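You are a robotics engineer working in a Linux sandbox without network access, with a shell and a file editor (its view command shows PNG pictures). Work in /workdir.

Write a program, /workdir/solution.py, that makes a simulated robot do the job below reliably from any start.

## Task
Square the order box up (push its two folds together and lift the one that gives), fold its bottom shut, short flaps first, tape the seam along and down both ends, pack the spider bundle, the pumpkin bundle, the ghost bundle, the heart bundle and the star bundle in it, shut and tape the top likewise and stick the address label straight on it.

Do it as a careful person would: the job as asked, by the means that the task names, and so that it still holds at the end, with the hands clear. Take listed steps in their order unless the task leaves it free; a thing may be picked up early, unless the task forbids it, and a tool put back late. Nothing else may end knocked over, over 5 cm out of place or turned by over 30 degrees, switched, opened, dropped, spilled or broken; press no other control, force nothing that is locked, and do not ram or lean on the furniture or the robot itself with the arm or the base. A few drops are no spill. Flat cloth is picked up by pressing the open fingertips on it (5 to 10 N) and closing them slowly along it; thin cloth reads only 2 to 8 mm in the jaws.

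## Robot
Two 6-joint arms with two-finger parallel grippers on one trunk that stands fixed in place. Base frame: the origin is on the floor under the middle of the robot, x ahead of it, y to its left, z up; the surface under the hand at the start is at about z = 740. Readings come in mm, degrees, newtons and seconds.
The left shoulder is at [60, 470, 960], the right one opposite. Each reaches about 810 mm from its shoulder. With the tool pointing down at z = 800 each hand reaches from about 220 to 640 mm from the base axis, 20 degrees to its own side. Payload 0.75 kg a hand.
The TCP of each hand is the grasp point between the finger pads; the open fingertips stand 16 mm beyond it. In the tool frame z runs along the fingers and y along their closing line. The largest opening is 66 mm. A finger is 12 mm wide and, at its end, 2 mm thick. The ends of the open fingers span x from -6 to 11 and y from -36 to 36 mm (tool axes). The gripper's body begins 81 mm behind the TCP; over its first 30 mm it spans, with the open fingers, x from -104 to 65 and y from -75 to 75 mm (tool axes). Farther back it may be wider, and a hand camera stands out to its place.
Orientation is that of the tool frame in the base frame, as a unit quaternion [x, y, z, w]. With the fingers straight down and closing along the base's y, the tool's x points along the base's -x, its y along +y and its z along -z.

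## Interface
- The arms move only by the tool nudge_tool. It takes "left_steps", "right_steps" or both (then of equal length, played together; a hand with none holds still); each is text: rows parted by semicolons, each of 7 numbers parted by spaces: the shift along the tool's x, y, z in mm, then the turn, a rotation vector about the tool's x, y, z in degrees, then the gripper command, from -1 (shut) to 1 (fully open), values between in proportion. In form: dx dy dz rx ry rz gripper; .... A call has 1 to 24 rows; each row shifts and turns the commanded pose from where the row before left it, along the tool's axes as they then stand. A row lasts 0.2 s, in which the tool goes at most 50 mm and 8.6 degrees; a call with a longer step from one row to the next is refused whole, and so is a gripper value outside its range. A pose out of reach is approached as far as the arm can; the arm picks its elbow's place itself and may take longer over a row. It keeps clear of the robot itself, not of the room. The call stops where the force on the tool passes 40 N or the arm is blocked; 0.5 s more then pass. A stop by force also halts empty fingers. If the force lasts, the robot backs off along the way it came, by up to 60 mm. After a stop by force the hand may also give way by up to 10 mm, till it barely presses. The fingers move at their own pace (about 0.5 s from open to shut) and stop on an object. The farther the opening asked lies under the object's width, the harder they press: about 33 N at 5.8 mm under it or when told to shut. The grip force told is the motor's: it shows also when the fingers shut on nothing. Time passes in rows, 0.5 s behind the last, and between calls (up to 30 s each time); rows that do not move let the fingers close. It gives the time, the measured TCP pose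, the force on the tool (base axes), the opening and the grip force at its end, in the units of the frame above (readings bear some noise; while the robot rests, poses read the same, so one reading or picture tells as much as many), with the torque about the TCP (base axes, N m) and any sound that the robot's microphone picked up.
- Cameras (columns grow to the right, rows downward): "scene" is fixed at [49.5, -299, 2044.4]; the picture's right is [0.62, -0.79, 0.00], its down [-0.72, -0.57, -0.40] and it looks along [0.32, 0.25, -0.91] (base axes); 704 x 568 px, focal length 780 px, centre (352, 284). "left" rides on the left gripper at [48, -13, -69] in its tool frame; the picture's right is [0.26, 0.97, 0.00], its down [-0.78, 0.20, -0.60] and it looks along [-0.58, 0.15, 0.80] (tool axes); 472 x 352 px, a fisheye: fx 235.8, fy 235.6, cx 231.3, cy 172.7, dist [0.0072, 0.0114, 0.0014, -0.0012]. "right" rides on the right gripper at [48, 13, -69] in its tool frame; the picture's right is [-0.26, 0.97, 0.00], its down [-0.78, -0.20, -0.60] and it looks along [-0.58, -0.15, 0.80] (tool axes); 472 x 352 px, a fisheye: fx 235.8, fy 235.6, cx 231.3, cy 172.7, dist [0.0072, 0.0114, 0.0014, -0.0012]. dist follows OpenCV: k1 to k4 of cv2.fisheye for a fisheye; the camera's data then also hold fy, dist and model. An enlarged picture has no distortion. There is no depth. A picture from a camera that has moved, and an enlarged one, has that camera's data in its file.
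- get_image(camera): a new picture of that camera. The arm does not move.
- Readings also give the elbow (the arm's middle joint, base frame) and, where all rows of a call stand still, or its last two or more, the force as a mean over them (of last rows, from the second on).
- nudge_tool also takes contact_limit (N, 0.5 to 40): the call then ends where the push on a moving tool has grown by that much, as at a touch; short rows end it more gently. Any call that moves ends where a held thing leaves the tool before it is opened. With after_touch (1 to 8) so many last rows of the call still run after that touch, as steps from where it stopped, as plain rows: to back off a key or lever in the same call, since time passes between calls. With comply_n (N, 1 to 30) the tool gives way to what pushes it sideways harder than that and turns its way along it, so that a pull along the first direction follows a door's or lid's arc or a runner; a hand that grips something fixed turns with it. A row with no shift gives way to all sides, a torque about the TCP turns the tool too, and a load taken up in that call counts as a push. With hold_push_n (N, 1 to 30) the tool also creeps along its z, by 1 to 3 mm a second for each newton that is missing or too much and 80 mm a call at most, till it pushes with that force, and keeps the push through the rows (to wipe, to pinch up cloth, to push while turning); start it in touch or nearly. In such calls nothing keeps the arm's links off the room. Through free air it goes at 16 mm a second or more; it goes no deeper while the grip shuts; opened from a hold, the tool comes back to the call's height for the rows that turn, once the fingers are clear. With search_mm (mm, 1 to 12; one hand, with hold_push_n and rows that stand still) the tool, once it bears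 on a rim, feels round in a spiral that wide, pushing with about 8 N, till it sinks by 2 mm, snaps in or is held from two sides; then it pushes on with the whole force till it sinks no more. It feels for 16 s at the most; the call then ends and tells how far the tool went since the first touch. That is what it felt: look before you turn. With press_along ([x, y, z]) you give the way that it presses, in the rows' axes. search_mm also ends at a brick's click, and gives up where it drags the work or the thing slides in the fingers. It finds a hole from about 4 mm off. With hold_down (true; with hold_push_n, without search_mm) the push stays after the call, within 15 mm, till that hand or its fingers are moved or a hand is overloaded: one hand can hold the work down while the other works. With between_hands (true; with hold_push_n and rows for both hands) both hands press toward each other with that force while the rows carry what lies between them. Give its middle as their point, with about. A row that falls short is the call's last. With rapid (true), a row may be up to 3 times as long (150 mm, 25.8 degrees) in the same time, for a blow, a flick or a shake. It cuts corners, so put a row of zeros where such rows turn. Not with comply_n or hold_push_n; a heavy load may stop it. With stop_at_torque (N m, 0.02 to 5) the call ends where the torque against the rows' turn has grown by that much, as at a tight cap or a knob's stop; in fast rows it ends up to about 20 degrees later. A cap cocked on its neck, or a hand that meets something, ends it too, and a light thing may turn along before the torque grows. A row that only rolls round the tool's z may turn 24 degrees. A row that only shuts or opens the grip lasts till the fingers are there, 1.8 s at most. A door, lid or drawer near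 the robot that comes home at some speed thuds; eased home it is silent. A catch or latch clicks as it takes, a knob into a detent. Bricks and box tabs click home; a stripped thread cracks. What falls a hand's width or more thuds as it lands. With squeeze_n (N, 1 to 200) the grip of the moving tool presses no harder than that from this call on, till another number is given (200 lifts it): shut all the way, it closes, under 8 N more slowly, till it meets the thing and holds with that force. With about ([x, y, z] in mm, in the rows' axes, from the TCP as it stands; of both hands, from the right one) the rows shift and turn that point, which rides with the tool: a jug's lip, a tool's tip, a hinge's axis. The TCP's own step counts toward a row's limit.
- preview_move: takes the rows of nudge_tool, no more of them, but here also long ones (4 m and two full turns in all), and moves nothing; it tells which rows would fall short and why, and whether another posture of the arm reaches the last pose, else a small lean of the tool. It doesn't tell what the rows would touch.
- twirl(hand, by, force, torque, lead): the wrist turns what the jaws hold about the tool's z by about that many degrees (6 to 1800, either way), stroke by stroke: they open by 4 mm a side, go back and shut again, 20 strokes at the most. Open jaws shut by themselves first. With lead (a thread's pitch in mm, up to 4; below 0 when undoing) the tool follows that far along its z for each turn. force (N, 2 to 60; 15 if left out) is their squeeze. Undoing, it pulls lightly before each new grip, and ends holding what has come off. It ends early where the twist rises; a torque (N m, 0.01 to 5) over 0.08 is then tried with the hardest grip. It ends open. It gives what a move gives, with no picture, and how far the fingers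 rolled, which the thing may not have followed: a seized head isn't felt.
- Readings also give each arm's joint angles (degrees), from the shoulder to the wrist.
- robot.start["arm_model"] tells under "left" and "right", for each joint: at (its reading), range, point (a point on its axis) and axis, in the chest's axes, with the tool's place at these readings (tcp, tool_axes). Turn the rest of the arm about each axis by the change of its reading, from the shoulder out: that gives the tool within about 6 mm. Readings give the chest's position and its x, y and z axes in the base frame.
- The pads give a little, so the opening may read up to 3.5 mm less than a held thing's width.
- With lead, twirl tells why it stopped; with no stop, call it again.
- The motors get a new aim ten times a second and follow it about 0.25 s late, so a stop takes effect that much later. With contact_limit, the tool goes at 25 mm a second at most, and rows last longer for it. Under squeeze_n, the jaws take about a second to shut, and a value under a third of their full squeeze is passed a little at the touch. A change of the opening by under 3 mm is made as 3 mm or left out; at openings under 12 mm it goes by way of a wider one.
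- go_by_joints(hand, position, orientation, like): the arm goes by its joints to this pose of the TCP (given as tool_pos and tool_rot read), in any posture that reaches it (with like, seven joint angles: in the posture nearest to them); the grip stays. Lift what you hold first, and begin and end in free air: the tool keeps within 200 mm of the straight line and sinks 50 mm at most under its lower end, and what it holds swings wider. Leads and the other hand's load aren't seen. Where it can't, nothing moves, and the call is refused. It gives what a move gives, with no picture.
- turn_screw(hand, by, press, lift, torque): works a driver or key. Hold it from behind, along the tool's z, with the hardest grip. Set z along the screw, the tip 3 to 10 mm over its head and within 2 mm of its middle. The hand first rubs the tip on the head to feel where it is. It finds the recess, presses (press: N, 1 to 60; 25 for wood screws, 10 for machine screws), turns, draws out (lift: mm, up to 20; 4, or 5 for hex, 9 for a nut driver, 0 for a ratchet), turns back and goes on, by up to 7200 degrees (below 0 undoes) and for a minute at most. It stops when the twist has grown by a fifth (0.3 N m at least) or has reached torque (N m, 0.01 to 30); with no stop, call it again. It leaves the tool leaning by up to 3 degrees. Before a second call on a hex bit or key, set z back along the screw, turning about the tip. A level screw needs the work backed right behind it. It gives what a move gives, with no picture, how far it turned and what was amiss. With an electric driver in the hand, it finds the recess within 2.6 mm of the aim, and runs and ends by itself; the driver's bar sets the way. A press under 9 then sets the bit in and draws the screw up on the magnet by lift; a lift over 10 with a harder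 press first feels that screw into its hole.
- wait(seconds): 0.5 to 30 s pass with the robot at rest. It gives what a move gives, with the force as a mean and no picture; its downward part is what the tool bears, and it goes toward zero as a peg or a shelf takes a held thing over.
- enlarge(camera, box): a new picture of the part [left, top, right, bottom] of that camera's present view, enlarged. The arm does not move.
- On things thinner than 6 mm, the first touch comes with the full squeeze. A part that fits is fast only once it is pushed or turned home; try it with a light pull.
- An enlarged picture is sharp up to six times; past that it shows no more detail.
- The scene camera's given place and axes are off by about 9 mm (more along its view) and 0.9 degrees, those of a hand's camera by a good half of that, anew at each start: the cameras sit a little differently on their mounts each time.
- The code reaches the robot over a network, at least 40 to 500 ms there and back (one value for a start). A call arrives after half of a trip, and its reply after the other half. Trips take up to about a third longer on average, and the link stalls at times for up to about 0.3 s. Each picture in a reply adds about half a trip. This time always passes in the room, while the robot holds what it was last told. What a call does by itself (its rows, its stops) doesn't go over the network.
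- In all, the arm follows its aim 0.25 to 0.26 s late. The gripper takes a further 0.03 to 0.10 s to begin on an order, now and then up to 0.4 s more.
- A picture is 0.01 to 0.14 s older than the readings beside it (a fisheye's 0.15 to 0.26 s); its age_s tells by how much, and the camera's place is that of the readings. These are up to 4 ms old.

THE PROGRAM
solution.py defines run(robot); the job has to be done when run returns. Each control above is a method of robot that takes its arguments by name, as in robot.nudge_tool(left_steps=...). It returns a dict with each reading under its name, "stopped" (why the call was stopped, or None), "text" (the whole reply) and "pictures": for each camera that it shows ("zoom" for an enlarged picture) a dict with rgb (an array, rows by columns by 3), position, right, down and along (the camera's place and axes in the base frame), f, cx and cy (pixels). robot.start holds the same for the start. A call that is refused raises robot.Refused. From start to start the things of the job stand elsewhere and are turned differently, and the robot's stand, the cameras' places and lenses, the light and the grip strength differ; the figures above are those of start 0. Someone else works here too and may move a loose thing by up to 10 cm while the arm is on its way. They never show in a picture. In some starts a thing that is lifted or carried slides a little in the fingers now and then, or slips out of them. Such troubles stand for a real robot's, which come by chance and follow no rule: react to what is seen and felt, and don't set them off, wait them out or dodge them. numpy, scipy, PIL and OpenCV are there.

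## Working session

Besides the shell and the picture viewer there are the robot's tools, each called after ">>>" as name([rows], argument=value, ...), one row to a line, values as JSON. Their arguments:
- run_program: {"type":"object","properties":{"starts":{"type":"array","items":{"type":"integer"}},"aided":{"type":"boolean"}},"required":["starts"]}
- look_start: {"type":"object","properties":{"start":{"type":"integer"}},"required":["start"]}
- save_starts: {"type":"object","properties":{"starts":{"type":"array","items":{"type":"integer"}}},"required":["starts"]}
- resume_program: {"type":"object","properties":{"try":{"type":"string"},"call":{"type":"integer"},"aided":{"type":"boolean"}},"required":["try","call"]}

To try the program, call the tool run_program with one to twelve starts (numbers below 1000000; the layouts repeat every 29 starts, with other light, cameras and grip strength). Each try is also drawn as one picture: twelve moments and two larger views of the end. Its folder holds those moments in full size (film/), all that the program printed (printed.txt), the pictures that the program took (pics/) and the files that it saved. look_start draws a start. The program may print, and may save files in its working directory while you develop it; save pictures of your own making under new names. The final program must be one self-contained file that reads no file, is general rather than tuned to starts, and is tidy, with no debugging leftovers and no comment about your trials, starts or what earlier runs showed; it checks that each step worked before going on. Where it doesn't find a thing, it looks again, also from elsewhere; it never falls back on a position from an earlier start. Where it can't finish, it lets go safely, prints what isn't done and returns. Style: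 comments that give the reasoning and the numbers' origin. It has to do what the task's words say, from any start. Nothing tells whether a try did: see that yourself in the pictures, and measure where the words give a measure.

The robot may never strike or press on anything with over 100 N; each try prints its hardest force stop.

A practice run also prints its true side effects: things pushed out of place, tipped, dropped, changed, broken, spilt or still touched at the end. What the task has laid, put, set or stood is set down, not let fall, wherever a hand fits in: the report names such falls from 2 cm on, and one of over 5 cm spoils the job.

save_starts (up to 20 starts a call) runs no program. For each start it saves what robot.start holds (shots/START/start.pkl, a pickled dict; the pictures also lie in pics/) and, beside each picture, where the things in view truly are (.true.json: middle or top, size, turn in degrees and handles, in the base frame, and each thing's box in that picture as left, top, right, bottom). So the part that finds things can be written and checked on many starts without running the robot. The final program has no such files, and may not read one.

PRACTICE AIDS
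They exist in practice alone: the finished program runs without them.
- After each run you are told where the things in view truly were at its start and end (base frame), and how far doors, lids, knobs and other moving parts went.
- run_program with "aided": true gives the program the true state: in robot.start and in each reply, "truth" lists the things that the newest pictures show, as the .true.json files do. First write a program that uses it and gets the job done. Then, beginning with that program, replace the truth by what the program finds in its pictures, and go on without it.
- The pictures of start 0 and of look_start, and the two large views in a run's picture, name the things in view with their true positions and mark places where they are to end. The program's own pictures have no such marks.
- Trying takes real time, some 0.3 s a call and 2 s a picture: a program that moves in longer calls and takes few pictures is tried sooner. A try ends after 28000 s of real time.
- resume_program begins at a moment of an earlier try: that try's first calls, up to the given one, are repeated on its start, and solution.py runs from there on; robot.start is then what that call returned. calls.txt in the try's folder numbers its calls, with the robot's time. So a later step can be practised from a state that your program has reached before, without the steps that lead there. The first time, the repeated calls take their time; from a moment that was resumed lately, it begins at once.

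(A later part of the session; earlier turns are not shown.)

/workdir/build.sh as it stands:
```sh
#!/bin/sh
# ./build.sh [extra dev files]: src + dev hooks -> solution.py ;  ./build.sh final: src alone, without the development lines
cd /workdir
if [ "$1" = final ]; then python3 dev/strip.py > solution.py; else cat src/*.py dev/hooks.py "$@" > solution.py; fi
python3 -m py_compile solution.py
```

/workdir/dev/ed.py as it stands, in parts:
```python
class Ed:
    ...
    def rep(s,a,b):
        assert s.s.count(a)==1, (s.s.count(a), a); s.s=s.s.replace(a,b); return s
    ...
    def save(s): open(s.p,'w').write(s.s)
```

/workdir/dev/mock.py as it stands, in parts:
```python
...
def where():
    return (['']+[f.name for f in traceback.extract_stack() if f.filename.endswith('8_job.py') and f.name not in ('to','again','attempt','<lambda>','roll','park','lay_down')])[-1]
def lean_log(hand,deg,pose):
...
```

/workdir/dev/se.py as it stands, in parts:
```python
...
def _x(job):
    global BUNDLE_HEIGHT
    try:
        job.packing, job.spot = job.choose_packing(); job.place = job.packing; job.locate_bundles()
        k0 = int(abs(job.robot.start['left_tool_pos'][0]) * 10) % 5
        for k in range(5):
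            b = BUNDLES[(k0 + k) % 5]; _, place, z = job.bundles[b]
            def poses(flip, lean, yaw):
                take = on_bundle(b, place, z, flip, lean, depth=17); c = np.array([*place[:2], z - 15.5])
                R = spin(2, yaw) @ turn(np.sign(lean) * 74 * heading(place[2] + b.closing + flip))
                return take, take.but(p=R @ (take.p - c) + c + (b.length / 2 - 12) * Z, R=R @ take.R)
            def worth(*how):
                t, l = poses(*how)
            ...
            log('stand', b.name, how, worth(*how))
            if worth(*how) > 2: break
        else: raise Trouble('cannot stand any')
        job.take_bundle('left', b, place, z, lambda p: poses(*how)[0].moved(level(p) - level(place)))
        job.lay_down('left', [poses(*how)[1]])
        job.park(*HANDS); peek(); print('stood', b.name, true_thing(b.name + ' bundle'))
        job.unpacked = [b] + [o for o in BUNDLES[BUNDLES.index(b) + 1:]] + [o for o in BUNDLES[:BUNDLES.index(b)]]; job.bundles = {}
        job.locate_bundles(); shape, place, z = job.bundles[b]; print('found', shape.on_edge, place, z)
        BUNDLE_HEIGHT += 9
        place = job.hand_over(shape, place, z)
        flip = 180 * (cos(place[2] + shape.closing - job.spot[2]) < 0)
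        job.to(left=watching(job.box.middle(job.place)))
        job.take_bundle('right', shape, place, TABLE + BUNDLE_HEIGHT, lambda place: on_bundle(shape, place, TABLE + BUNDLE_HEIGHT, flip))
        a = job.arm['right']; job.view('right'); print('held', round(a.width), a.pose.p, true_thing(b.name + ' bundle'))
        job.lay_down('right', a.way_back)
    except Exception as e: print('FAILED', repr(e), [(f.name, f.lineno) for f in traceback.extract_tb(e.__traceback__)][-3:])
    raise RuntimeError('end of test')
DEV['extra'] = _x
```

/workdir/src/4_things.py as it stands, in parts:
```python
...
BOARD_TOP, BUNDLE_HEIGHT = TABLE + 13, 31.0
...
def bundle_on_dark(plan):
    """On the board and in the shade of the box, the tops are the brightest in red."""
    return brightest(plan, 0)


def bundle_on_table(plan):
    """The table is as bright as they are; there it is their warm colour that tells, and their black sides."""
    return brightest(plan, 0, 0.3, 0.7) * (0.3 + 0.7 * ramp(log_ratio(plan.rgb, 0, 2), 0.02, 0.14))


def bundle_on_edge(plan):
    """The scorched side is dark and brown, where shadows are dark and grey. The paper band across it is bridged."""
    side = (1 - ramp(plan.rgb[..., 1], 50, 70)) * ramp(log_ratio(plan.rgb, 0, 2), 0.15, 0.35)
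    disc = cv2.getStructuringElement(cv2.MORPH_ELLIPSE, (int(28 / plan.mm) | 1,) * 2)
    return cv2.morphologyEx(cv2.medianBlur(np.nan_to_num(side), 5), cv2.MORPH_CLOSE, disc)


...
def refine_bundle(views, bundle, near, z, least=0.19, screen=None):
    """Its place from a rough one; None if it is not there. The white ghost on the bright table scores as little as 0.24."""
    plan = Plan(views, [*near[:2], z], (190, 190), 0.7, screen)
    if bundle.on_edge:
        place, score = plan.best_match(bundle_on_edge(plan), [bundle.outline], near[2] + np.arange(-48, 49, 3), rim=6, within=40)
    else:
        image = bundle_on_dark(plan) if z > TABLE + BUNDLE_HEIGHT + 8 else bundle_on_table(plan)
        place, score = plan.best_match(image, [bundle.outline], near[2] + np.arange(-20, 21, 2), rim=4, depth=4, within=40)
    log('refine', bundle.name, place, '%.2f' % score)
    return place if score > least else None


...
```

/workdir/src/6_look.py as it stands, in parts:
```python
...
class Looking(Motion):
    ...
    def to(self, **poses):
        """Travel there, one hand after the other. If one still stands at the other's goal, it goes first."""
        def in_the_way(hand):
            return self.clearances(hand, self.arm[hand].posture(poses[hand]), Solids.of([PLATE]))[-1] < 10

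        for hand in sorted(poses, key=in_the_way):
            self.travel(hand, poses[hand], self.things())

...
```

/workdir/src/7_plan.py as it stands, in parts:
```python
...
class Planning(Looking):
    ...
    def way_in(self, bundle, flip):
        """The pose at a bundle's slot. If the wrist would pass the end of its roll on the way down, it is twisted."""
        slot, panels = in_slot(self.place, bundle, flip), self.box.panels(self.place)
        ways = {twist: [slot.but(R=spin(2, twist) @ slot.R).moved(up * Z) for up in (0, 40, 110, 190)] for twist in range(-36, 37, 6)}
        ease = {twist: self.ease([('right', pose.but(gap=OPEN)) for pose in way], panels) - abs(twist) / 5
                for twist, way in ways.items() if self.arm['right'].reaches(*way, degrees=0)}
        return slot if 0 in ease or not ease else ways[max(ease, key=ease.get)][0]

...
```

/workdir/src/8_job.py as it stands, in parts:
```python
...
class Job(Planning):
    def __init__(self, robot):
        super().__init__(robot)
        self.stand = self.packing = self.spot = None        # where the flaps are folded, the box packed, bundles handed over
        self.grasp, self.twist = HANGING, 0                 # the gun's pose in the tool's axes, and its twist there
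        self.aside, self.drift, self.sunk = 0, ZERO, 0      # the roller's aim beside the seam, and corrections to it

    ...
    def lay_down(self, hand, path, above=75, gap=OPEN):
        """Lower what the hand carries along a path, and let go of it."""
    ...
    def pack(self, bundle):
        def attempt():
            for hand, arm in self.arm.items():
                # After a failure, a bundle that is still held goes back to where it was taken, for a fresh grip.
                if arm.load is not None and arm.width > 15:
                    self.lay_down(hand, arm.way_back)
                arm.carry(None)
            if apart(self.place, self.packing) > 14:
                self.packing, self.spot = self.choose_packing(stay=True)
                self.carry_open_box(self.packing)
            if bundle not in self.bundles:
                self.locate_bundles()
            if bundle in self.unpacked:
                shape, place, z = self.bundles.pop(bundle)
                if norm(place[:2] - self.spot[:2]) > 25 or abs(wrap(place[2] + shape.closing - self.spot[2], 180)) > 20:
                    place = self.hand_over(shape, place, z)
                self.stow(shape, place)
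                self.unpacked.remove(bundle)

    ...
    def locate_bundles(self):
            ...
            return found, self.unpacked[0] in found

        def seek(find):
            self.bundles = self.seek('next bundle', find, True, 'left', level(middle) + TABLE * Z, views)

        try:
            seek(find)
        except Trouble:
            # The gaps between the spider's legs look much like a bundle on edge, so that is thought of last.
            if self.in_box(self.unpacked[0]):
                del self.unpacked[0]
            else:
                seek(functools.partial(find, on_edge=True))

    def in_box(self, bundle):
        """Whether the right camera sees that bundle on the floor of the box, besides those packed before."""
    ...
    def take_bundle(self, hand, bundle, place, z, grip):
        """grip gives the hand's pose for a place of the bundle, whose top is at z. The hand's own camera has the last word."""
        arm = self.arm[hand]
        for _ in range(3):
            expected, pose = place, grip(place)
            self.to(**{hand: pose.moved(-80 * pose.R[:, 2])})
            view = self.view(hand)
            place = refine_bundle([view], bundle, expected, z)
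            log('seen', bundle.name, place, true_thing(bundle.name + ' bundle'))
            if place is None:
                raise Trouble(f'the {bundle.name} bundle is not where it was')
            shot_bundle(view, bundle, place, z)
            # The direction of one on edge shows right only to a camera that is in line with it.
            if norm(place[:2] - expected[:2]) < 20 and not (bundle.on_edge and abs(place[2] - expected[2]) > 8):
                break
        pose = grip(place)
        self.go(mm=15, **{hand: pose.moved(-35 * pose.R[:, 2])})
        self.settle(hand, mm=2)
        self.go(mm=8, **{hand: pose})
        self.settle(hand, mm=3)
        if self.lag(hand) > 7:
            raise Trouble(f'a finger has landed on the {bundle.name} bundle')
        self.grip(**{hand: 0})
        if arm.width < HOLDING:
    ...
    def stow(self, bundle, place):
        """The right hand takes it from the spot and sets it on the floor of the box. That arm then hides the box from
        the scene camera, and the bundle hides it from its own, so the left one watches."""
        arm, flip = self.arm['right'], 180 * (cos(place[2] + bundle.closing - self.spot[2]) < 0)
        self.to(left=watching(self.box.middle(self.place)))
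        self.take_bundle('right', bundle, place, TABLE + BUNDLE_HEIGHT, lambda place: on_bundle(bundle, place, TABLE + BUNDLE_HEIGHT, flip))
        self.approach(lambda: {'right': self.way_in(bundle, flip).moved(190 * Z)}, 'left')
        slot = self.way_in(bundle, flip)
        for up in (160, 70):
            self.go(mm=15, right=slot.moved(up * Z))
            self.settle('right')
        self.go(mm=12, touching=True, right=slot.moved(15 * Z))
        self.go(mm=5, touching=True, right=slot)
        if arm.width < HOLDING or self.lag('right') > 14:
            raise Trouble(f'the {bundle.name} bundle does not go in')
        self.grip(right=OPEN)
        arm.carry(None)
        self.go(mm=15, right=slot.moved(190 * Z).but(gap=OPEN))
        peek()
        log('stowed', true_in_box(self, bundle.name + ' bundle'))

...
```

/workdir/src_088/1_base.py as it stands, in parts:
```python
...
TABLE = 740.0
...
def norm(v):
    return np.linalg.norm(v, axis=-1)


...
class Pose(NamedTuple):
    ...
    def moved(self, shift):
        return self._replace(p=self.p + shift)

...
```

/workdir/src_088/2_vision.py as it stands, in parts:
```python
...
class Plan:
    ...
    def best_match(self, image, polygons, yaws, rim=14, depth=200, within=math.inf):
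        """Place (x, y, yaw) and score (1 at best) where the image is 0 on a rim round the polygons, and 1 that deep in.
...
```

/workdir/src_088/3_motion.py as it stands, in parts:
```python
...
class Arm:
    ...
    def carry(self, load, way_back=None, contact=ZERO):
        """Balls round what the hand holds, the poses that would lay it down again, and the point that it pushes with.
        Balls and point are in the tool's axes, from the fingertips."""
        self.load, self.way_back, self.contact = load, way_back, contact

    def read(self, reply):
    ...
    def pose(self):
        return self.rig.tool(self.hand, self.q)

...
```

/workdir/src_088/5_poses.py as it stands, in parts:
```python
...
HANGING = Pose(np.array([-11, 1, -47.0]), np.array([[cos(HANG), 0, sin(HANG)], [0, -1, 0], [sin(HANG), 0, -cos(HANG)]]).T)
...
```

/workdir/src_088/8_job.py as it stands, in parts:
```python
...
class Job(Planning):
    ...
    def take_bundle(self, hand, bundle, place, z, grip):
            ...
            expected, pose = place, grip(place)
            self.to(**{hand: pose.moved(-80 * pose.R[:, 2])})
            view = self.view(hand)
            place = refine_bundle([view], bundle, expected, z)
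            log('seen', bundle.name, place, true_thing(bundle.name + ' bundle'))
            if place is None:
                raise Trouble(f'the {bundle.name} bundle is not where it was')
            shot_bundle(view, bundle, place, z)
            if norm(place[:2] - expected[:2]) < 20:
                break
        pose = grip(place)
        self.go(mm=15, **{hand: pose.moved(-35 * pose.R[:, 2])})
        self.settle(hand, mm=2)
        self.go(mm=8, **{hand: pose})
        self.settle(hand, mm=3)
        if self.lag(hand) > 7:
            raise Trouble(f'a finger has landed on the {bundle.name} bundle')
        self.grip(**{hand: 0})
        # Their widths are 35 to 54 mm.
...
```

View /workdir/v/a.png

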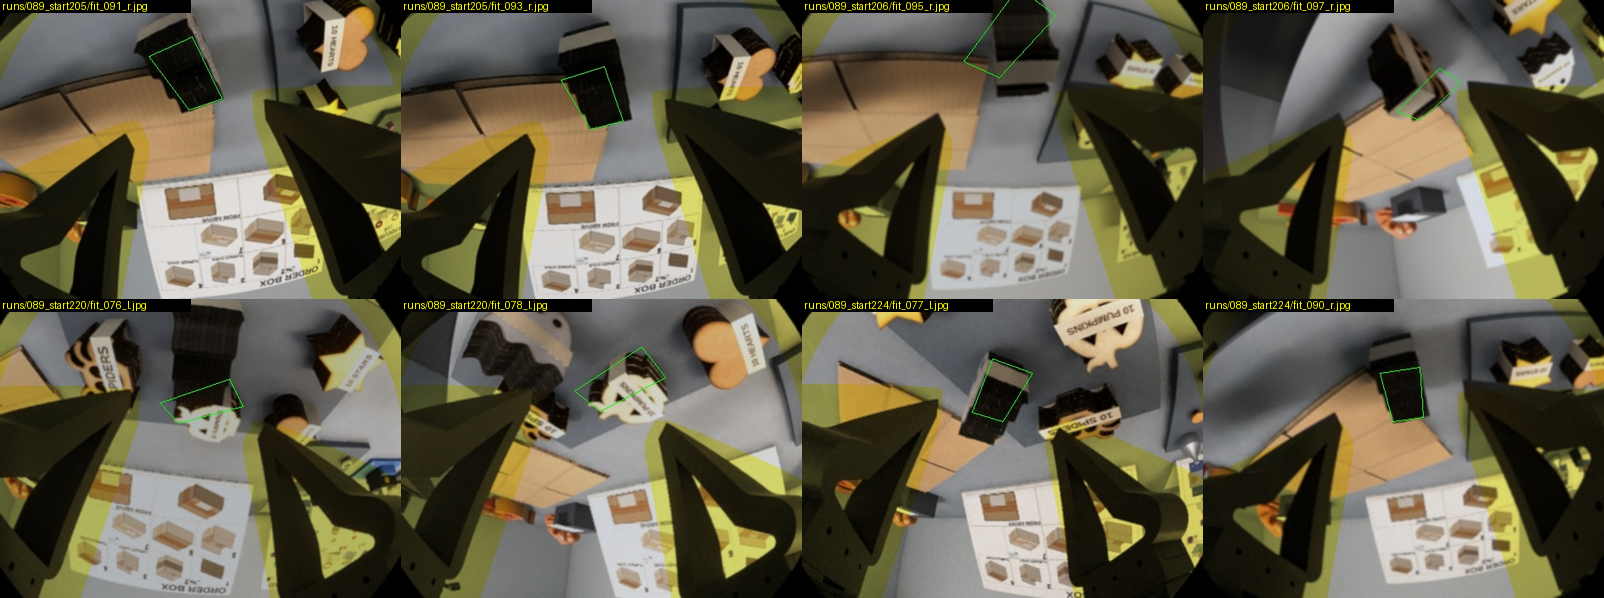

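```bash
cd /workdir; python3 - <<'EOF'
exec(open('/workdir/dev/ed.py').read())
Ed('4_things.py').rep("""    if bundle.on_edge:
        place, score = plan.best_match(bundle_on_edge(plan), [bundle.outline], near[2] + np.arange(-48, 49, 3), rim=6, within=40)
    else:
        image = bundle_on_dark(plan) if z > TABLE + BUNDLE_HEIGHT + 8 else bundle_on_table(plan)
        place, score = plan.best_match(image, [bundle.outline], near[2] + np.arange(-20, 21, 2), rim=4, depth=4, within=40)
""","""    image = bundle_on_dark(plan) if z > TABLE + BUNDLE_HEIGHT + 8 else bundle_on_table(plan)
    place, score = plan.best_match(image, [bundle.outline], near[2] + np.arange(-20, 21, 2), rim=4, depth=4, within=40)
""").save()
Ed('8_job.py').rep("""            # The direction of one on edge shows right only to a camera that is in line with it.
            if norm(place[:2] - expected[:2]) < 20 and not (bundle.on_edge and abs(place[2] - expected[2]) > 8):
                break
""","""            if norm(place[:2] - expected[:2]) < 20:
                break
""").rep("""            self.to(**{hand: pose.moved(-80 * pose.R[:, 2])})
            view = self.view(hand)
""","""            self.to(**{hand: pose.moved(-80 * pose.R[:, 2])})
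            # One on edge shows badly from this slant, and it leaves the fingers 18 mm on either side.
            if bundle.on_edge:
                break
            view = self.view(hand)
""").rep("""                    self.lay_down(hand, arm.way_back)
                arm.carry(None)
""","""                    self.lowered = None
                    self.lay_down(hand, arm.way_back)
                arm.carry(None)
""").rep("""        slot = self.way_in(bundle, flip)
""","""        slot, self.lowered = self.way_in(bundle, flip), bundle.name
""").rep("""            # The gaps between the spider's legs look much like a bundle on edge, so that is thought of last.
            if self.in_box(self.unpacked[0]):
                del self.unpacked[0]
            else:
""","""            # One that left the fingers on its way down between the flaps, and is not on the table, has fallen in.
            if self.unpacked[0].name == self.lowered or self.in_box(self.unpacked[0]):
                del self.unpacked[0]
            else:
                # The gaps between the spider's legs look much like a bundle on edge, so that is thought of last.
""").rep("""        self.grasp, self.twist = HANGING, 0 ""","""        self.lowered = None                                 # the name of the bundle that last went down into the box
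        self.grasp, self.twist = HANGING, 0 """).save()
EOF
sed -i "s/k0 = int(abs(job.robot.start\['left_tool_pos'\]\[0\]) \* 10) % 5/k0 = (1, 4)[int(abs(job.robot.start['left_tool_pos'][0]) * 10) % 2]/; s/BUNDLE_HEIGHT += 9/BUNDLE_HEIGHT += 4/; s/    raise RuntimeError('end of test')/    raise SystemExit(3)/" dev/se.py; sed -i "s/    raise SystemExit(3)/    raise RuntimeError('end of test')/" dev/se.py
./build.sh dev/se.py; (python3 dev/mock.py 0 1 2 3 4 5 6 7 8 9 10 11 12 13 14 > v/mock_a.txt 2>&1 &) ; (python3 dev/mock.py 15 16 17 18 19 20 21 22 23 24 25 26 27 28 > v/mock_b.txt 2>&1 &); sed -n '/    def pack(/,/    def in_box/p' src/8_job.py
```

```text
    def pack(self, bundle):
        def attempt():
            for hand, arm in self.arm.items():
                # After a failure, a bundle that is still held goes back to where it was taken, for a fresh grip.
                if arm.load is not None and arm.width > 15:
                    self.lowered = None
                    self.lay_down(hand, arm.way_back)
                arm.carry(None)
            if apart(self.place, self.packing) > 14:
                self.packing, self.spot = self.choose_packing(stay=True)
                self.carry_open_box(self.packing)
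            if bundle not in self.bundles:
                self.locate_bundles()
            if bundle in self.unpacked:
                shape, place, z = self.bundles.pop(bundle)
                if norm(place[:2] - self.spot[:2]) > 25 or abs(wrap(place[2] + shape.closing - self.spot[2], 180)) > 20:
                    place = self.hand_over(shape, place, z)
                self.stow(shape, place)
                self.unpacked.remove(bundle)

        self.again(attempt, times=5)

    def locate_bundles(self):
        """Find those that are not packed yet. One that has slipped may lie or stand anywhere on its way, or be in the box."""
        self.park(*HANDS)
        box, board, middle = at_place(OPEN_BOX, self.place), at_place(BOARD, self.board), (self.board + self.spot) / 2
        views = [self.view('scene', level(place) + (TABLE + 30) * Z) for place in (self.board, self.spot)]

        def on_board(points):
            return board.distance(level(points) + (TABLE + 5) * Z) < 10

        def height(place):
            return (BOARD_TOP if on_board(place) else TABLE) + BUNDLE_HEIGHT

        def find(views, on_edge=False):
            """A hand's view is used alone: it would not join up with others on a top that lies lower than the plan."""
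            views = views if views[-1].camera == 'scene' else views[-1:]
            plan, found = Plan(views, [*middle[:2], BOARD_TOP + BUNDLE_HEIGHT], (520, 680), 1.3, box), {}
            image = np.where(on_board(plan.points), bundle_on_dark(plan), bundle_on_table(plan))
            image[plan.points[..., 0] < self.table_edge] = np.nan
            for bundle, (place, score) in find_bundles(plan, image, self.unpacked).items():
                z = height(place)
                # Seen whole, they score over 0.5, and other things mostly under 0.3.
                # A match in between has to make up for it when it is refined.
                place = refine_bundle(views, bundle, place, z, 0.19 if score > 0.45 else 0.42, box) if score > 0.3 else None
                log('locate', bundle.name, place, z, true_thing(bundle.name + ' bundle'))
                if place is not None:
                    found[bundle] = bundle, place, z
            if on_edge:
                stood, image = self.unpacked[0].stood_up(), bundle_on_edge(plan) * (plan.points[..., 0] > self.table_edge - 15)
                for _, place, _ in found.values():
                    image[norm(plan.points[..., :2] - place[:2]) < 36] = 0
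                place, score = plan.best_match(image, [stood.outline], range(0, 180, 6), rim=6, within=260)
                log('on edge', place, score)
                # One on edge scores 0.5 to 0.8.
                if score > 0.45:
                    found[self.unpacked[0]] = stood, place, height(place)
            return found, self.unpacked[0] in found

        def seek(find):
            self.bundles = self.seek('next bundle', find, True, 'left', level(middle) + TABLE * Z, views)

        try:
            seek(find)
        except Trouble:
            # One that left the fingers on its way down between the flaps, and is not on the table, has fallen in.
            if self.unpacked[0].name == self.lowered or self.in_box(self.unpacked[0]):
                del self.unpacked[0]
            else:
                # The gaps between the spider's legs look much like a bundle on edge, so that is thought of last.
                seek(functools.partial(find, on_edge=True))

    def in_box(self, bundle):
```

>>> run_program(starts=[205,206,216,220,224], aided=true)

```text
start 205: the program crashed; ended at 251 s after 84 calls; force stops 0; side effects: pumpkin bundle is still touched; picture: runs/090_start205/film.png
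truly, at the start (base frame, mm): order box middle [449.0, -92.0, 742.0], turned -102.0 degrees; spider bundle middle [345.0, 327.0, 769.0], turned 8.0 degrees; order box inside top [410.0, -84.0, 818.0], turned -102.0 degrees; pumpkin bundle middle [311.0, 230.0, 769.0], turned 8.0 degrees; ghost bundle middle [404.0, 242.0, 769.0], turned 8.0 degrees; heart bundle middle [323.0, 136.0, 769.0], turned 8.0 degrees; star bundle middle [417.0, 148.0, 769.0], turned 8.0 degrees; address label middle [649.0, -311.0, 815.0], turned -86.0 degrees; order box left bottom flap middle [377.0, -42.0, 748.0], turned to 0.0 degrees (shut 90.0, open 0.0); order box front bottom flap middle [367.0, -75.0, 742.0], turned to 0.0 degrees (shut 90.0, open 0.0); order picking board middle [358.0, 233.0, 747.0], turned 8.0 degrees; order box back bottom flap middle [336.0, -222.0, 751.0], turned to 0.0 degrees (shut 90.0, open 0.0); order box left wall middle [456.0, -58.0, 748.0], turned to 2.0 degrees (shut 90.0, open 0.0); order box back wall middle [418.0, -239.0, 751.0], turned to 178.0 degrees (shut 90.0, open 0.0); dust cap middle [535.0, 360.0, 760.0], turned -90.0 degrees; order box left top flap middle [534.0, -74.0, 748.0], turned to 0.0 degrees (shut 90.0, open 0.0)
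truly, at the end (base frame, mm): order box middle [449.0, -92.0, 742.0], turned -102.0 degrees; spider bundle middle [345.0, 327.0, 769.0], turned 8.0 degrees; order box inside top [410.0, -84.0, 818.0], turned -102.0 degrees; pumpkin bundle middle [102.0, 154.0, 70.0], turned -72.0 degrees; ghost bundle middle [404.0, 242.0, 769.0], turned 8.0 degrees; heart bundle middle [323.0, 136.0, 769.0], turned 8.0 degrees; star bundle middle [417.0, 148.0, 769.0], turned 8.0 degrees; address label middle [649.0, -311.0, 815.0], turned -86.0 degrees; folded orange t-shirt middle [480.0, -734.0, 771.0], turned -89.0 degrees; folded orange t-shirt middle [490.0, -730.0, 750.0], turned -91.0 degrees; air coupler middle [535.0, 710.0, 770.0], turned -90.0 degrees; red tape gun middle [438.0, -473.0, 769.0], turned 10.0 degrees; lock ring middle [603.0, 710.0, 758.0], turned -90.0 degrees; spacer ring middle [535.0, 430.0, 764.0], turned -90.0 degrees; mounting parts board middle [600.0, 745.0, 757.0], turned -90.0 degrees; large washer middle [603.0, 780.0, 762.0], turned -90.0 degrees
truly, parts that move: order box left bottom flap turns from 90 (shut) to 0 (open) degrees: 0 at the start, 0 to 0 on the way, 0 at the end; order box front bottom flap turns from 90 (shut) to 0 (open) degrees: 0 at the start, 0 to 0 on the way, 0 at the end; order box back bottom flap turns from 90 (shut) to 0 (open) degrees: 0 at the start, 0 to 0 on the way, 0 at the end; order box left wall turns from 90 (shut) to 0 (open) degrees: 2 at the start, 2 to 2 on the way, 2 at the end; order box back wall turns from 90 (shut) to 0 (open) degrees: 178 at the start, 178 to 178 on the way, 178 at the end; order box left top flap turns from 90 (shut) to 0 (open) degrees: 0 at the start, 0 to 0 on the way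, 0 at the end; order box front top flap turns from 90 (shut) to 0 (open) degrees: 0 at the start, 0 to 0 on the way, 0 at the end; order box back top flap turns from 90 (shut) to 0 (open) degrees: 0 at the start, 0 to 0 on the way, 0 at the end
stood pumpkin ([102.0, 154.0, 70.0], None, -72.0, 26)
FAILED Trouble('the next bundle is not to be found') [('locate_bundles', 2526), ('seek', 2516), ('seek', 1522)]
Traceback (most recent call last):
  File "solution.py", line 2809, in run
    if DEV['extra']: DEV['extra'](job)
                     ~~~~~~~~~~~~^^^^^
  File "solution.py", line 2888, in _x
    raise RuntimeError('end of test')
RuntimeError: end of test

start 206: the program crashed; ended at 101 s after 44 calls; force stops 0; side effects: none; picture: runs/090_start206/film.png
truly, at the start (base frame, mm): order box middle [448.0, -119.0, 742.0], turned -107.0 degrees; spider bundle middle [550.0, 180.0, 769.0], turned -95.0 degrees; order box inside top [410.0, -107.0, 818.0], turned -107.0 degrees; pumpkin bundle middle [462.0, 234.0, 769.0], turned -95.0 degrees; ghost bundle middle [454.0, 140.0, 769.0], turned -95.0 degrees; heart bundle middle [367.0, 241.0, 769.0], turned -95.0 degrees; star bundle middle [359.0, 148.0, 769.0], turned -95.0 degrees; address label middle [624.0, -300.0, 815.0], turned -93.0 degrees; order picking board middle [455.0, 187.0, 747.0], turned -95.0 degrees; order box left bottom flap middle [382.0, -62.0, 748.0], turned to 0.0 degrees (shut 90.0, open 0.0); order box front bottom flap middle [368.0, -94.0, 742.0], turned to 0.0 degrees (shut 90.0, open 0.0); order box back bottom flap middle [323.0, -237.0, 751.0], turned to 0.0 degrees (shut 90.0, open 0.0); order box left wall middle [458.0, -86.0, 748.0], turned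 to 2.0 degrees (shut 90.0, open 0.0); order box back wall middle [403.0, -262.0, 751.0], turned to 178.0 degrees (shut 90.0, open 0.0); order box left top flap middle [535.0, -110.0, 748.0], turned to 0.0 degrees (shut 90.0, open 0.0); order box front top flap middle [528.0, -144.0, 742.0], turned to 0.0 degrees (shut 90.0, open 0.0)
truly, at the end (base frame, mm): order box middle [448.0, -119.0, 742.0], turned -107.0 degrees; spider bundle middle [550.0, 180.0, 769.0], turned -95.0 degrees; order box inside top [410.0, -107.0, 818.0], turned -107.0 degrees; pumpkin bundle middle [462.0, 234.0, 769.0], turned -95.0 degrees; ghost bundle middle [454.0, 140.0, 769.0], turned -95.0 degrees; heart bundle middle [367.0, 241.0, 769.0], turned -95.0 degrees; star bundle middle [359.0, 148.0, 769.0], turned -95.0 degrees; address label middle [624.0, -300.0, 815.0], turned -93.0 degrees; order picking board middle [455.0, 187.0, 747.0], turned -95.0 degrees; order box left bottom flap middle [382.0, -62.0, 748.0], turned to 0.0 degrees (shut 90.0, open 0.0); order box front bottom flap middle [368.0, -94.0, 742.0], turned to 0.0 degrees (shut 90.0, open 0.0); order box left wall middle [458.0, -86.0, 748.0], turned to 2.0 degrees (shut 90.0, open 0.0); dust cap middle [535.0, 360.0, 760.0], turned -90.0 degrees; folded orange t-shirt middle [480.0, -735.0, 771.0], turned -89.0 degrees; order box left top flap middle [535.0, -110.0, 748.0], turned to 0.0 degrees (shut 90.0, open 0.0); folded orange t-shirt middle [490.0, -731.0, 750.0], turned -91.0 degrees
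truly, parts that move: order box left bottom flap turns from 90 (shut) to 0 (open) degrees: 0 at the start, 0 to 0 on the way, 0 at the end; order box front bottom flap turns from 90 (shut) to 0 (open) degrees: 0 at the start, 0 to 0 on the way, 0 at the end; order box back bottom flap turns from 90 (shut) to 0 (open) degrees: 0 at the start, 0 to 0 on the way, 0 at the end; order box left wall turns from 90 (shut) to 0 (open) degrees: 2 at the start, 2 to 2 on the way, 2 at the end; order box back wall turns from 90 (shut) to 0 (open) degrees: 178 at the start, 178 to 178 on the way, 178 at the end; order box left top flap turns from 90 (shut) to 0 (open) degrees: 0 at the start, 0 to 0 on the way, 0 at the end; order box front top flap turns from 90 (shut) to 0 (open) degrees: 0 at the start, 0 to 0 on the way, 0 at the end; order box back top flap turns from 90 (shut) to 0 (open) degrees: 0 at the start, 0 to 0 on the way, 0 at the end
FAILED Trouble('the fingers have missed the star bundle') [('_x', 2875), ('take_bundle', 2564)]
Traceback (most recent call last):
  File "solution.py", line 2809, in run
    if DEV['extra']: DEV['extra'](job)
                     ~~~~~~~~~~~~^^^^^
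  File "solution.py", line 2888, in _x
    raise RuntimeError('end of test')
RuntimeError: end of test

start 216: the program crashed; ended at 251 s after 97 calls; force stops 0; side effects: none; picture: runs/090_start216/film.png
truly, at the start (base frame, mm): order box middle [496.0, -1.0, 742.0], turned -89.0 degrees; spider bundle middle [607.0, 237.0, 769.0], turned -91.0 degrees; order box inside top [457.0, -2.0, 818.0], turned -89.0 degrees; pumpkin bundle middle [516.0, 285.0, 769.0], turned -91.0 degrees; ghost bundle middle [514.0, 191.0, 769.0], turned -91.0 degrees; heart bundle middle [421.0, 287.0, 769.0], turned -91.0 degrees; star bundle middle [419.0, 193.0, 769.0], turned -91.0 degrees; address label middle [655.0, -239.0, 815.0], turned -103.0 degrees; order box front bottom flap middle [413.0, -2.0, 742.0], turned to 0.0 degrees (shut 90.0, open 0.0); order box left bottom flap middle [416.0, 33.0, 748.0], turned to 0.0 degrees (shut 90.0, open 0.0); order picking board middle [512.0, 238.0, 747.0], turned -91.0 degrees; order box back bottom flap middle [414.0, -152.0, 751.0], turned to 0.0 degrees (shut 90.0, open 0.0); order box left wall middle [496.0, 34.0, 748.0], turned to 2.0 degrees (shut 90.0, open 0.0); order box back wall middle [498.0, -151.0, 751.0], turned to 178.0 degrees (shut 90.0, open 0.0); dust cap middle [585.0, 410.0, 760.0], turned -90.0 degrees; order box left top flap middle [576.0, 35.0, 748.0], turned to 0.0 degrees (shut 90.0, open 0.0)
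truly, at the end (base frame, mm): order box middle [497.0, -1.0, 742.0], turned -89.0 degrees; spider bundle middle [607.0, 237.0, 769.0], turned -91.0 degrees; order box inside top [457.0, -2.0, 818.0], turned -89.0 degrees; pumpkin bundle middle [516.0, 285.0, 769.0], turned -91.0 degrees; ghost bundle middle [514.0, 191.0, 769.0], turned -91.0 degrees; heart bundle middle [421.0, 287.0, 769.0], turned -91.0 degrees; star bundle middle [375.0, 76.0, 766.0], turned 23.0 degrees; address label middle [655.0, -239.0, 815.0], turned -103.0 degrees; order box left bottom flap middle [416.0, 33.0, 748.0], turned to 0.4 degrees (shut 90.0, open 0.0); order box front bottom flap middle [413.0, -2.0, 742.0], turned to -0.0 degrees (shut 90.0, open 0.0); order box left wall middle [496.0, 34.0, 748.0], turned to 2.0 degrees (shut 90.0, open 0.0); order box left top flap middle [576.0, 35.0, 748.0], turned to 0.0 degrees (shut 90.0, open 0.0); order picking board middle [512.0, 238.0, 747.0], turned -91.0 degrees; order box front top flap middle [580.0, -1.0, 742.0], turned to 0.0 degrees (shut 90.0, open 0.0); order box back bottom flap middle [414.0, -152.0, 751.0], turned to 0.0 degrees (shut 90.0, open 0.0); order box back wall middle [498.0, -151.0, 751.0], turned to 178.0 degrees (shut 90.0, open 0.0)
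truly, parts that move: order box front bottom flap turns from 90 (shut) to 0 (open) degrees: 0 at the start, 0 to 0 on the way, -0 at the end; order box left bottom flap turns from 90 (shut) to 0 (open) degrees: 0 at the start, 0 to 0.4 on the way, 0.4 at the end; order box back bottom flap turns from 90 (shut) to 0 (open) degrees: 0 at the start, 0 to 0 on the way, 0 at the end; order box left wall turns from 90 (shut) to 0 (open) degrees: 2 at the start, 2 to 2 on the way, 2 at the end; order box back wall turns from 90 (shut) to 0 (open) degrees: 178 at the start, 178 to 178 on the way, 178 at the end; order box left top flap turns from 90 (shut) to 0 (open) degrees: 0 at the start, 0 to 0 on the way, 0 at the end; order box front top flap turns from 90 (shut) to 0 (open) degrees: 0 at the start, 0 to 0 on the way, 0 at the end; order box back top flap turns from 90 (shut) to 0 (open) degrees: 0 at the start, 0 to 0 on the way, 0 at the end
stood star ([423.0, 212.0, 776.0], None, -88.0, 90)
found True [416.4 221.3   0. ] 784.0
held 29 [362.6  81.7 823.8] ([370.0, 81.0, 829.0], None, 32.0, 92)
Traceback (most recent call last):
  File "solution.py", line 2809, in run
    if DEV['extra']: DEV['extra'](job)
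                     ~~~~~~~~~~~~^^^^^
  File "solution.py", line 2888, in _x
    raise RuntimeError('end of test')
RuntimeError: end of test

start 220: the program crashed; ended at 285 s after 94 calls; force stops 0; side effects: none; picture: runs/090_start220/film.png
truly, at the start (base frame, mm): order box middle [444.0, -106.0, 742.0], turned -88.0 degrees; spider bundle middle [357.0, 115.0, 769.0], turned 171.0 degrees; order box inside top [404.0, -108.0, 818.0], turned -88.0 degrees; pumpkin bundle middle [418.0, 198.0, 769.0], turned 171.0 degrees; ghost bundle middle [325.0, 214.0, 769.0], turned 171.0 degrees; heart bundle middle [433.0, 292.0, 769.0], turned 171.0 degrees; star bundle middle [340.0, 307.0, 769.0], turned 171.0 degrees; address label middle [628.0, -270.0, 815.0], turned -93.0 degrees; order picking board middle [372.0, 209.0, 747.0], turned 171.0 degrees; order box left bottom flap middle [362.0, -74.0, 748.0], turned to 0.0 degrees (shut 90.0, open 0.0); order box front bottom flap middle [360.0, -109.0, 742.0], turned to 0.0 degrees (shut 90.0, open 0.0); order box left wall middle [442.0, -71.0, 748.0], turned to 2.0 degrees (shut 90.0, open 0.0); order box back bottom flap middle [366.0, -259.0, 751.0], turned to 0.0 degrees (shut 90.0, open 0.0); order box left top flap middle [522.0, -68.0, 748.0], turned to 0.0 degrees (shut 90.0, open 0.0); order box front top flap middle [527.0, -103.0, 742.0], turned to 0.0 degrees (shut 90.0, open 0.0); dust cap middle [535.0, 360.0, 760.0], turned -90.0 degrees
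truly, at the end (base frame, mm): order box middle [444.0, -107.0, 742.0], turned -88.0 degrees; spider bundle middle [357.0, 115.0, 769.0], turned 171.0 degrees; order box inside top [405.0, -109.0, 819.0], turned -88.0 degrees; pumpkin bundle middle [321.0, 4.0, 771.0], turned -98.0 degrees; ghost bundle middle [325.0, 214.0, 769.0], turned 171.0 degrees; heart bundle middle [433.0, 292.0, 769.0], turned 171.0 degrees; star bundle middle [340.0, 307.0, 769.0], turned 171.0 degrees; address label middle [628.0, -270.0, 815.0], turned -93.0 degrees; order box left bottom flap middle [363.0, -75.0, 748.0], turned to 0.4 degrees (shut 90.0, open 0.0); order box front bottom flap middle [361.0, -111.0, 742.0], turned to -0.0 degrees (shut 90.0, open 0.0); order box left wall middle [443.0, -72.0, 748.0], turned to 2.0 degrees (shut 90.0, open 0.0); order picking board middle [372.0, 209.0, 747.0], turned 171.0 degrees; order box left top flap middle [523.0, -69.0, 748.0], turned to 0.0 degrees (shut 90.0, open 0.0); order box front top flap middle [528.0, -104.0, 742.0], turned to 0.0 degrees (shut 90.0, open 0.0); order box back bottom flap middle [367.0, -260.0, 751.0], turned to 0.0 degrees (shut 90.0, open 0.0); order box back wall middle [450.0, -257.0, 751.0], turned to 178.0 degrees (shut 90.0, open 0.0)
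truly, parts that move: order box left bottom flap turns from 90 (shut) to 0 (open) degrees: 0 at the start, 0 to 0.5 on the way, 0.4 at the end; order box front bottom flap turns from 90 (shut) to 0 (open) degrees: 0 at the start, -0.1 to 0 on the way, -0 at the end; order box left wall turns from 90 (shut) to 0 (open) degrees: 2 at the start, 2 to 2 on the way, 2 at the end; order box back bottom flap turns from 90 (shut) to 0 (open) degrees: 0 at the start, 0 to 0 on the way, 0 at the end; order box left top flap turns from 90 (shut) to 0 (open) degrees: 0 at the start, 0 to 0 on the way, 0 at the end; order box front top flap turns from 90 (shut) to 0 (open) degrees: 0 at the start, 0 to 0 on the way, 0 at the end; order box back wall turns from 90 (shut) to 0 (open) degrees: 178 at the start, 178 to 178 on the way, 178 at the end; order box back top flap turns from 90 (shut) to 0 (open) degrees: 0 at the start, 0 to 0 on the way, 0 at the end
stood pumpkin ([560.0, 139.0, 766.0], None, 147.0, 90)
found True [550.1 145.3  54. ] 771.0
held 30 [323.8  -1.6 825.4] ([320.0, -1.0, 837.0], None, -143.0, 86)
Traceback (most recent call last):
  File "solution.py", line 2809, in run
    if DEV['extra']: DEV['extra'](job)
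                     ~~~~~~~~~~~~^^^^^
  File "solution.py", line 2888, in _x
    raise RuntimeError('end of test')
RuntimeError: end of test

start 224: the program crashed; ended at 261 s after 85 calls; force stops 0; side effects: none; picture: runs/090_start224/film.png
truly, at the start (base frame, mm): order box middle [479.0, -51.0, 742.0], turned -70.0 degrees; spider bundle middle [532.0, 210.0, 769.0], turned -88.0 degrees; order box inside top [441.0, -64.0, 818.0], turned -70.0 degrees; pumpkin bundle middle [439.0, 254.0, 769.0], turned -88.0 degrees; ghost bundle middle [442.0, 160.0, 769.0], turned -88.0 degrees; heart bundle middle [344.0, 251.0, 769.0], turned -88.0 degrees; star bundle middle [347.0, 157.0, 769.0], turned -88.0 degrees; address label middle [652.0, -331.0, 815.0], turned -89.0 degrees; order picking board middle [437.0, 207.0, 747.0], turned -88.0 degrees; dust cap middle [535.0, 360.0, 760.0], turned -90.0 degrees; order box left bottom flap middle [391.0, -45.0, 748.0], turned to 0.0 degrees (shut 90.0, open 0.0); order box front bottom flap middle [400.0, -79.0, 742.0], turned to 0.0 degrees (shut 90.0, open 0.0); spacer ring middle [535.0, 430.0, 764.0], turned -90.0 degrees; focus lens middle [600.0, 360.0, 763.0], turned -90.0 degrees; order box left wall middle [467.0, -18.0, 748.0], turned to 2.0 degrees (shut 90.0, open 0.0); order box back bottom flap middle [450.0, -220.0, 751.0], turned to 0.0 degrees (shut 90.0, open 0.0)
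truly, at the end (base frame, mm): order box middle [479.0, -51.0, 742.0], turned -70.0 degrees; spider bundle middle [532.0, 210.0, 769.0], turned -88.0 degrees; order box inside top [441.0, -64.0, 818.0], turned -70.0 degrees; pumpkin bundle middle [422.0, 405.0, 766.0], turned -79.0 degrees; ghost bundle middle [442.0, 160.0, 769.0], turned -88.0 degrees; heart bundle middle [344.0, 251.0, 769.0], turned -88.0 degrees; star bundle middle [347.0, 157.0, 769.0], turned -88.0 degrees; address label middle [652.0, -331.0, 815.0], turned -89.0 degrees; folded orange t-shirt middle [480.0, -735.0, 771.0], turned -89.0 degrees; folded orange t-shirt middle [490.0, -731.0, 750.0], turned -91.0 degrees; air coupler middle [535.0, 710.0, 770.0], turned -90.0 degrees; red tape gun middle [431.0, -424.0, 769.0], turned -3.0 degrees; lock ring middle [603.0, 710.0, 758.0], turned -90.0 degrees; spacer ring middle [535.0, 430.0, 764.0], turned -90.0 degrees; mounting parts board middle [600.0, 745.0, 757.0], turned -90.0 degrees; large washer middle [603.0, 780.0, 762.0], turned -90.0 degrees
truly, parts that move: order box left bottom flap turns from 90 (shut) to 0 (open) degrees: 0 at the start, 0 to 0 on the way, 0 at the end; order box front bottom flap turns from 90 (shut) to 0 (open) degrees: 0 at the start, 0 to 0 on the way, 0 at the end; order box left wall turns from 90 (shut) to 0 (open) degrees: 2 at the start, 2 to 2 on the way, 2 at the end; order box back bottom flap turns from 90 (shut) to 0 (open) degrees: 0 at the start, 0 to 0 on the way, 0 at the end; order box back wall turns from 90 (shut) to 0 (open) degrees: 178 at the start, 178 to 178 on the way, 178 at the end; order box left top flap turns from 90 (shut) to 0 (open) degrees: 0 at the start, 0 to 0 on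 the way, 0 at the end; order box front top flap turns from 90 (shut) to 0 (open) degrees: 0 at the start, 0 to 0 on the way, 0 at the end; order box back top flap turns from 90 (shut) to 0 (open) degrees: 0 at the start, 0 to 0 on the way, 0 at the end
stood pumpkin ([422.0, 405.0, 766.0], None, -79.0, 90)
FAILED Trouble('the next bundle is not to be found') [('locate_bundles', 2526), ('seek', 2516), ('seek', 1522)]
Traceback (most recent call last):
  File "solution.py", line 2809, in run
    if DEV['extra']: DEV['extra'](job)
                     ~~~~~~~~~~~~^^^^^
  File "solution.py", line 2888, in _x
    raise RuntimeError('end of test')
RuntimeError: end of test
```

```bash
cd /workdir; grep -i "failed\|error" v/mock_*.txt | head -20; wc -l v/mock_*.txt; tail -3 v/mock_a.txt v/mock_b.txt; ps aux | grep mock | head; grep -n "within\|def bundle_on_edge\|def locate_bundles" src/*.py
```

```text
  16 v/mock_a.txt
  14 v/mock_b.txt
  30 total
agent     4559  0.0  0.0   4320  2636 ?        S    11:52   0:00 grep mock
src/2_vision.py:75:    """ln(red/blue) is within 0.15 of zero for the grey table, and 0.5 to 1 for card."""
src/2_vision.py:236:    def best_match(self, image, polygons, yaws, rim=14, depth=200, within=math.inf):
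src/2_vision.py:238:        It is sought within so many mm of the plan's middle."""
src/2_vision.py:240:        allowed = (norm(self.points - self.points.mean((0, 1))) < within).astype(np.uint8)
src/4_things.py:86:    return plan.best_match(image, BOARD.footprints(), range(-180, 0, 3), within=55)
src/4_things.py:100:    """Where a colour channel is the brightest within 20 mm, which holds in sun and shadow alike."""
src/4_things.py:116:def bundle_on_edge(plan):
src/4_things.py:151:    place, score = plan.best_match(image, [bundle.outline], near[2] + np.arange(-20, 21, 2), rim=4, depth=4, within=40)
src/8_job.py:370:        """Where the tape has not taken, another strip goes over it. It takes within some 14 mm of the seam only, and
src/8_job.py:687:    def locate_bundles(self):
src/8_job.py:717:                place, score = plan.best_match(image, [stood.outline], range(0, 180, 6), rim=6, within=260)tail: option used in invalid context -- 3
```

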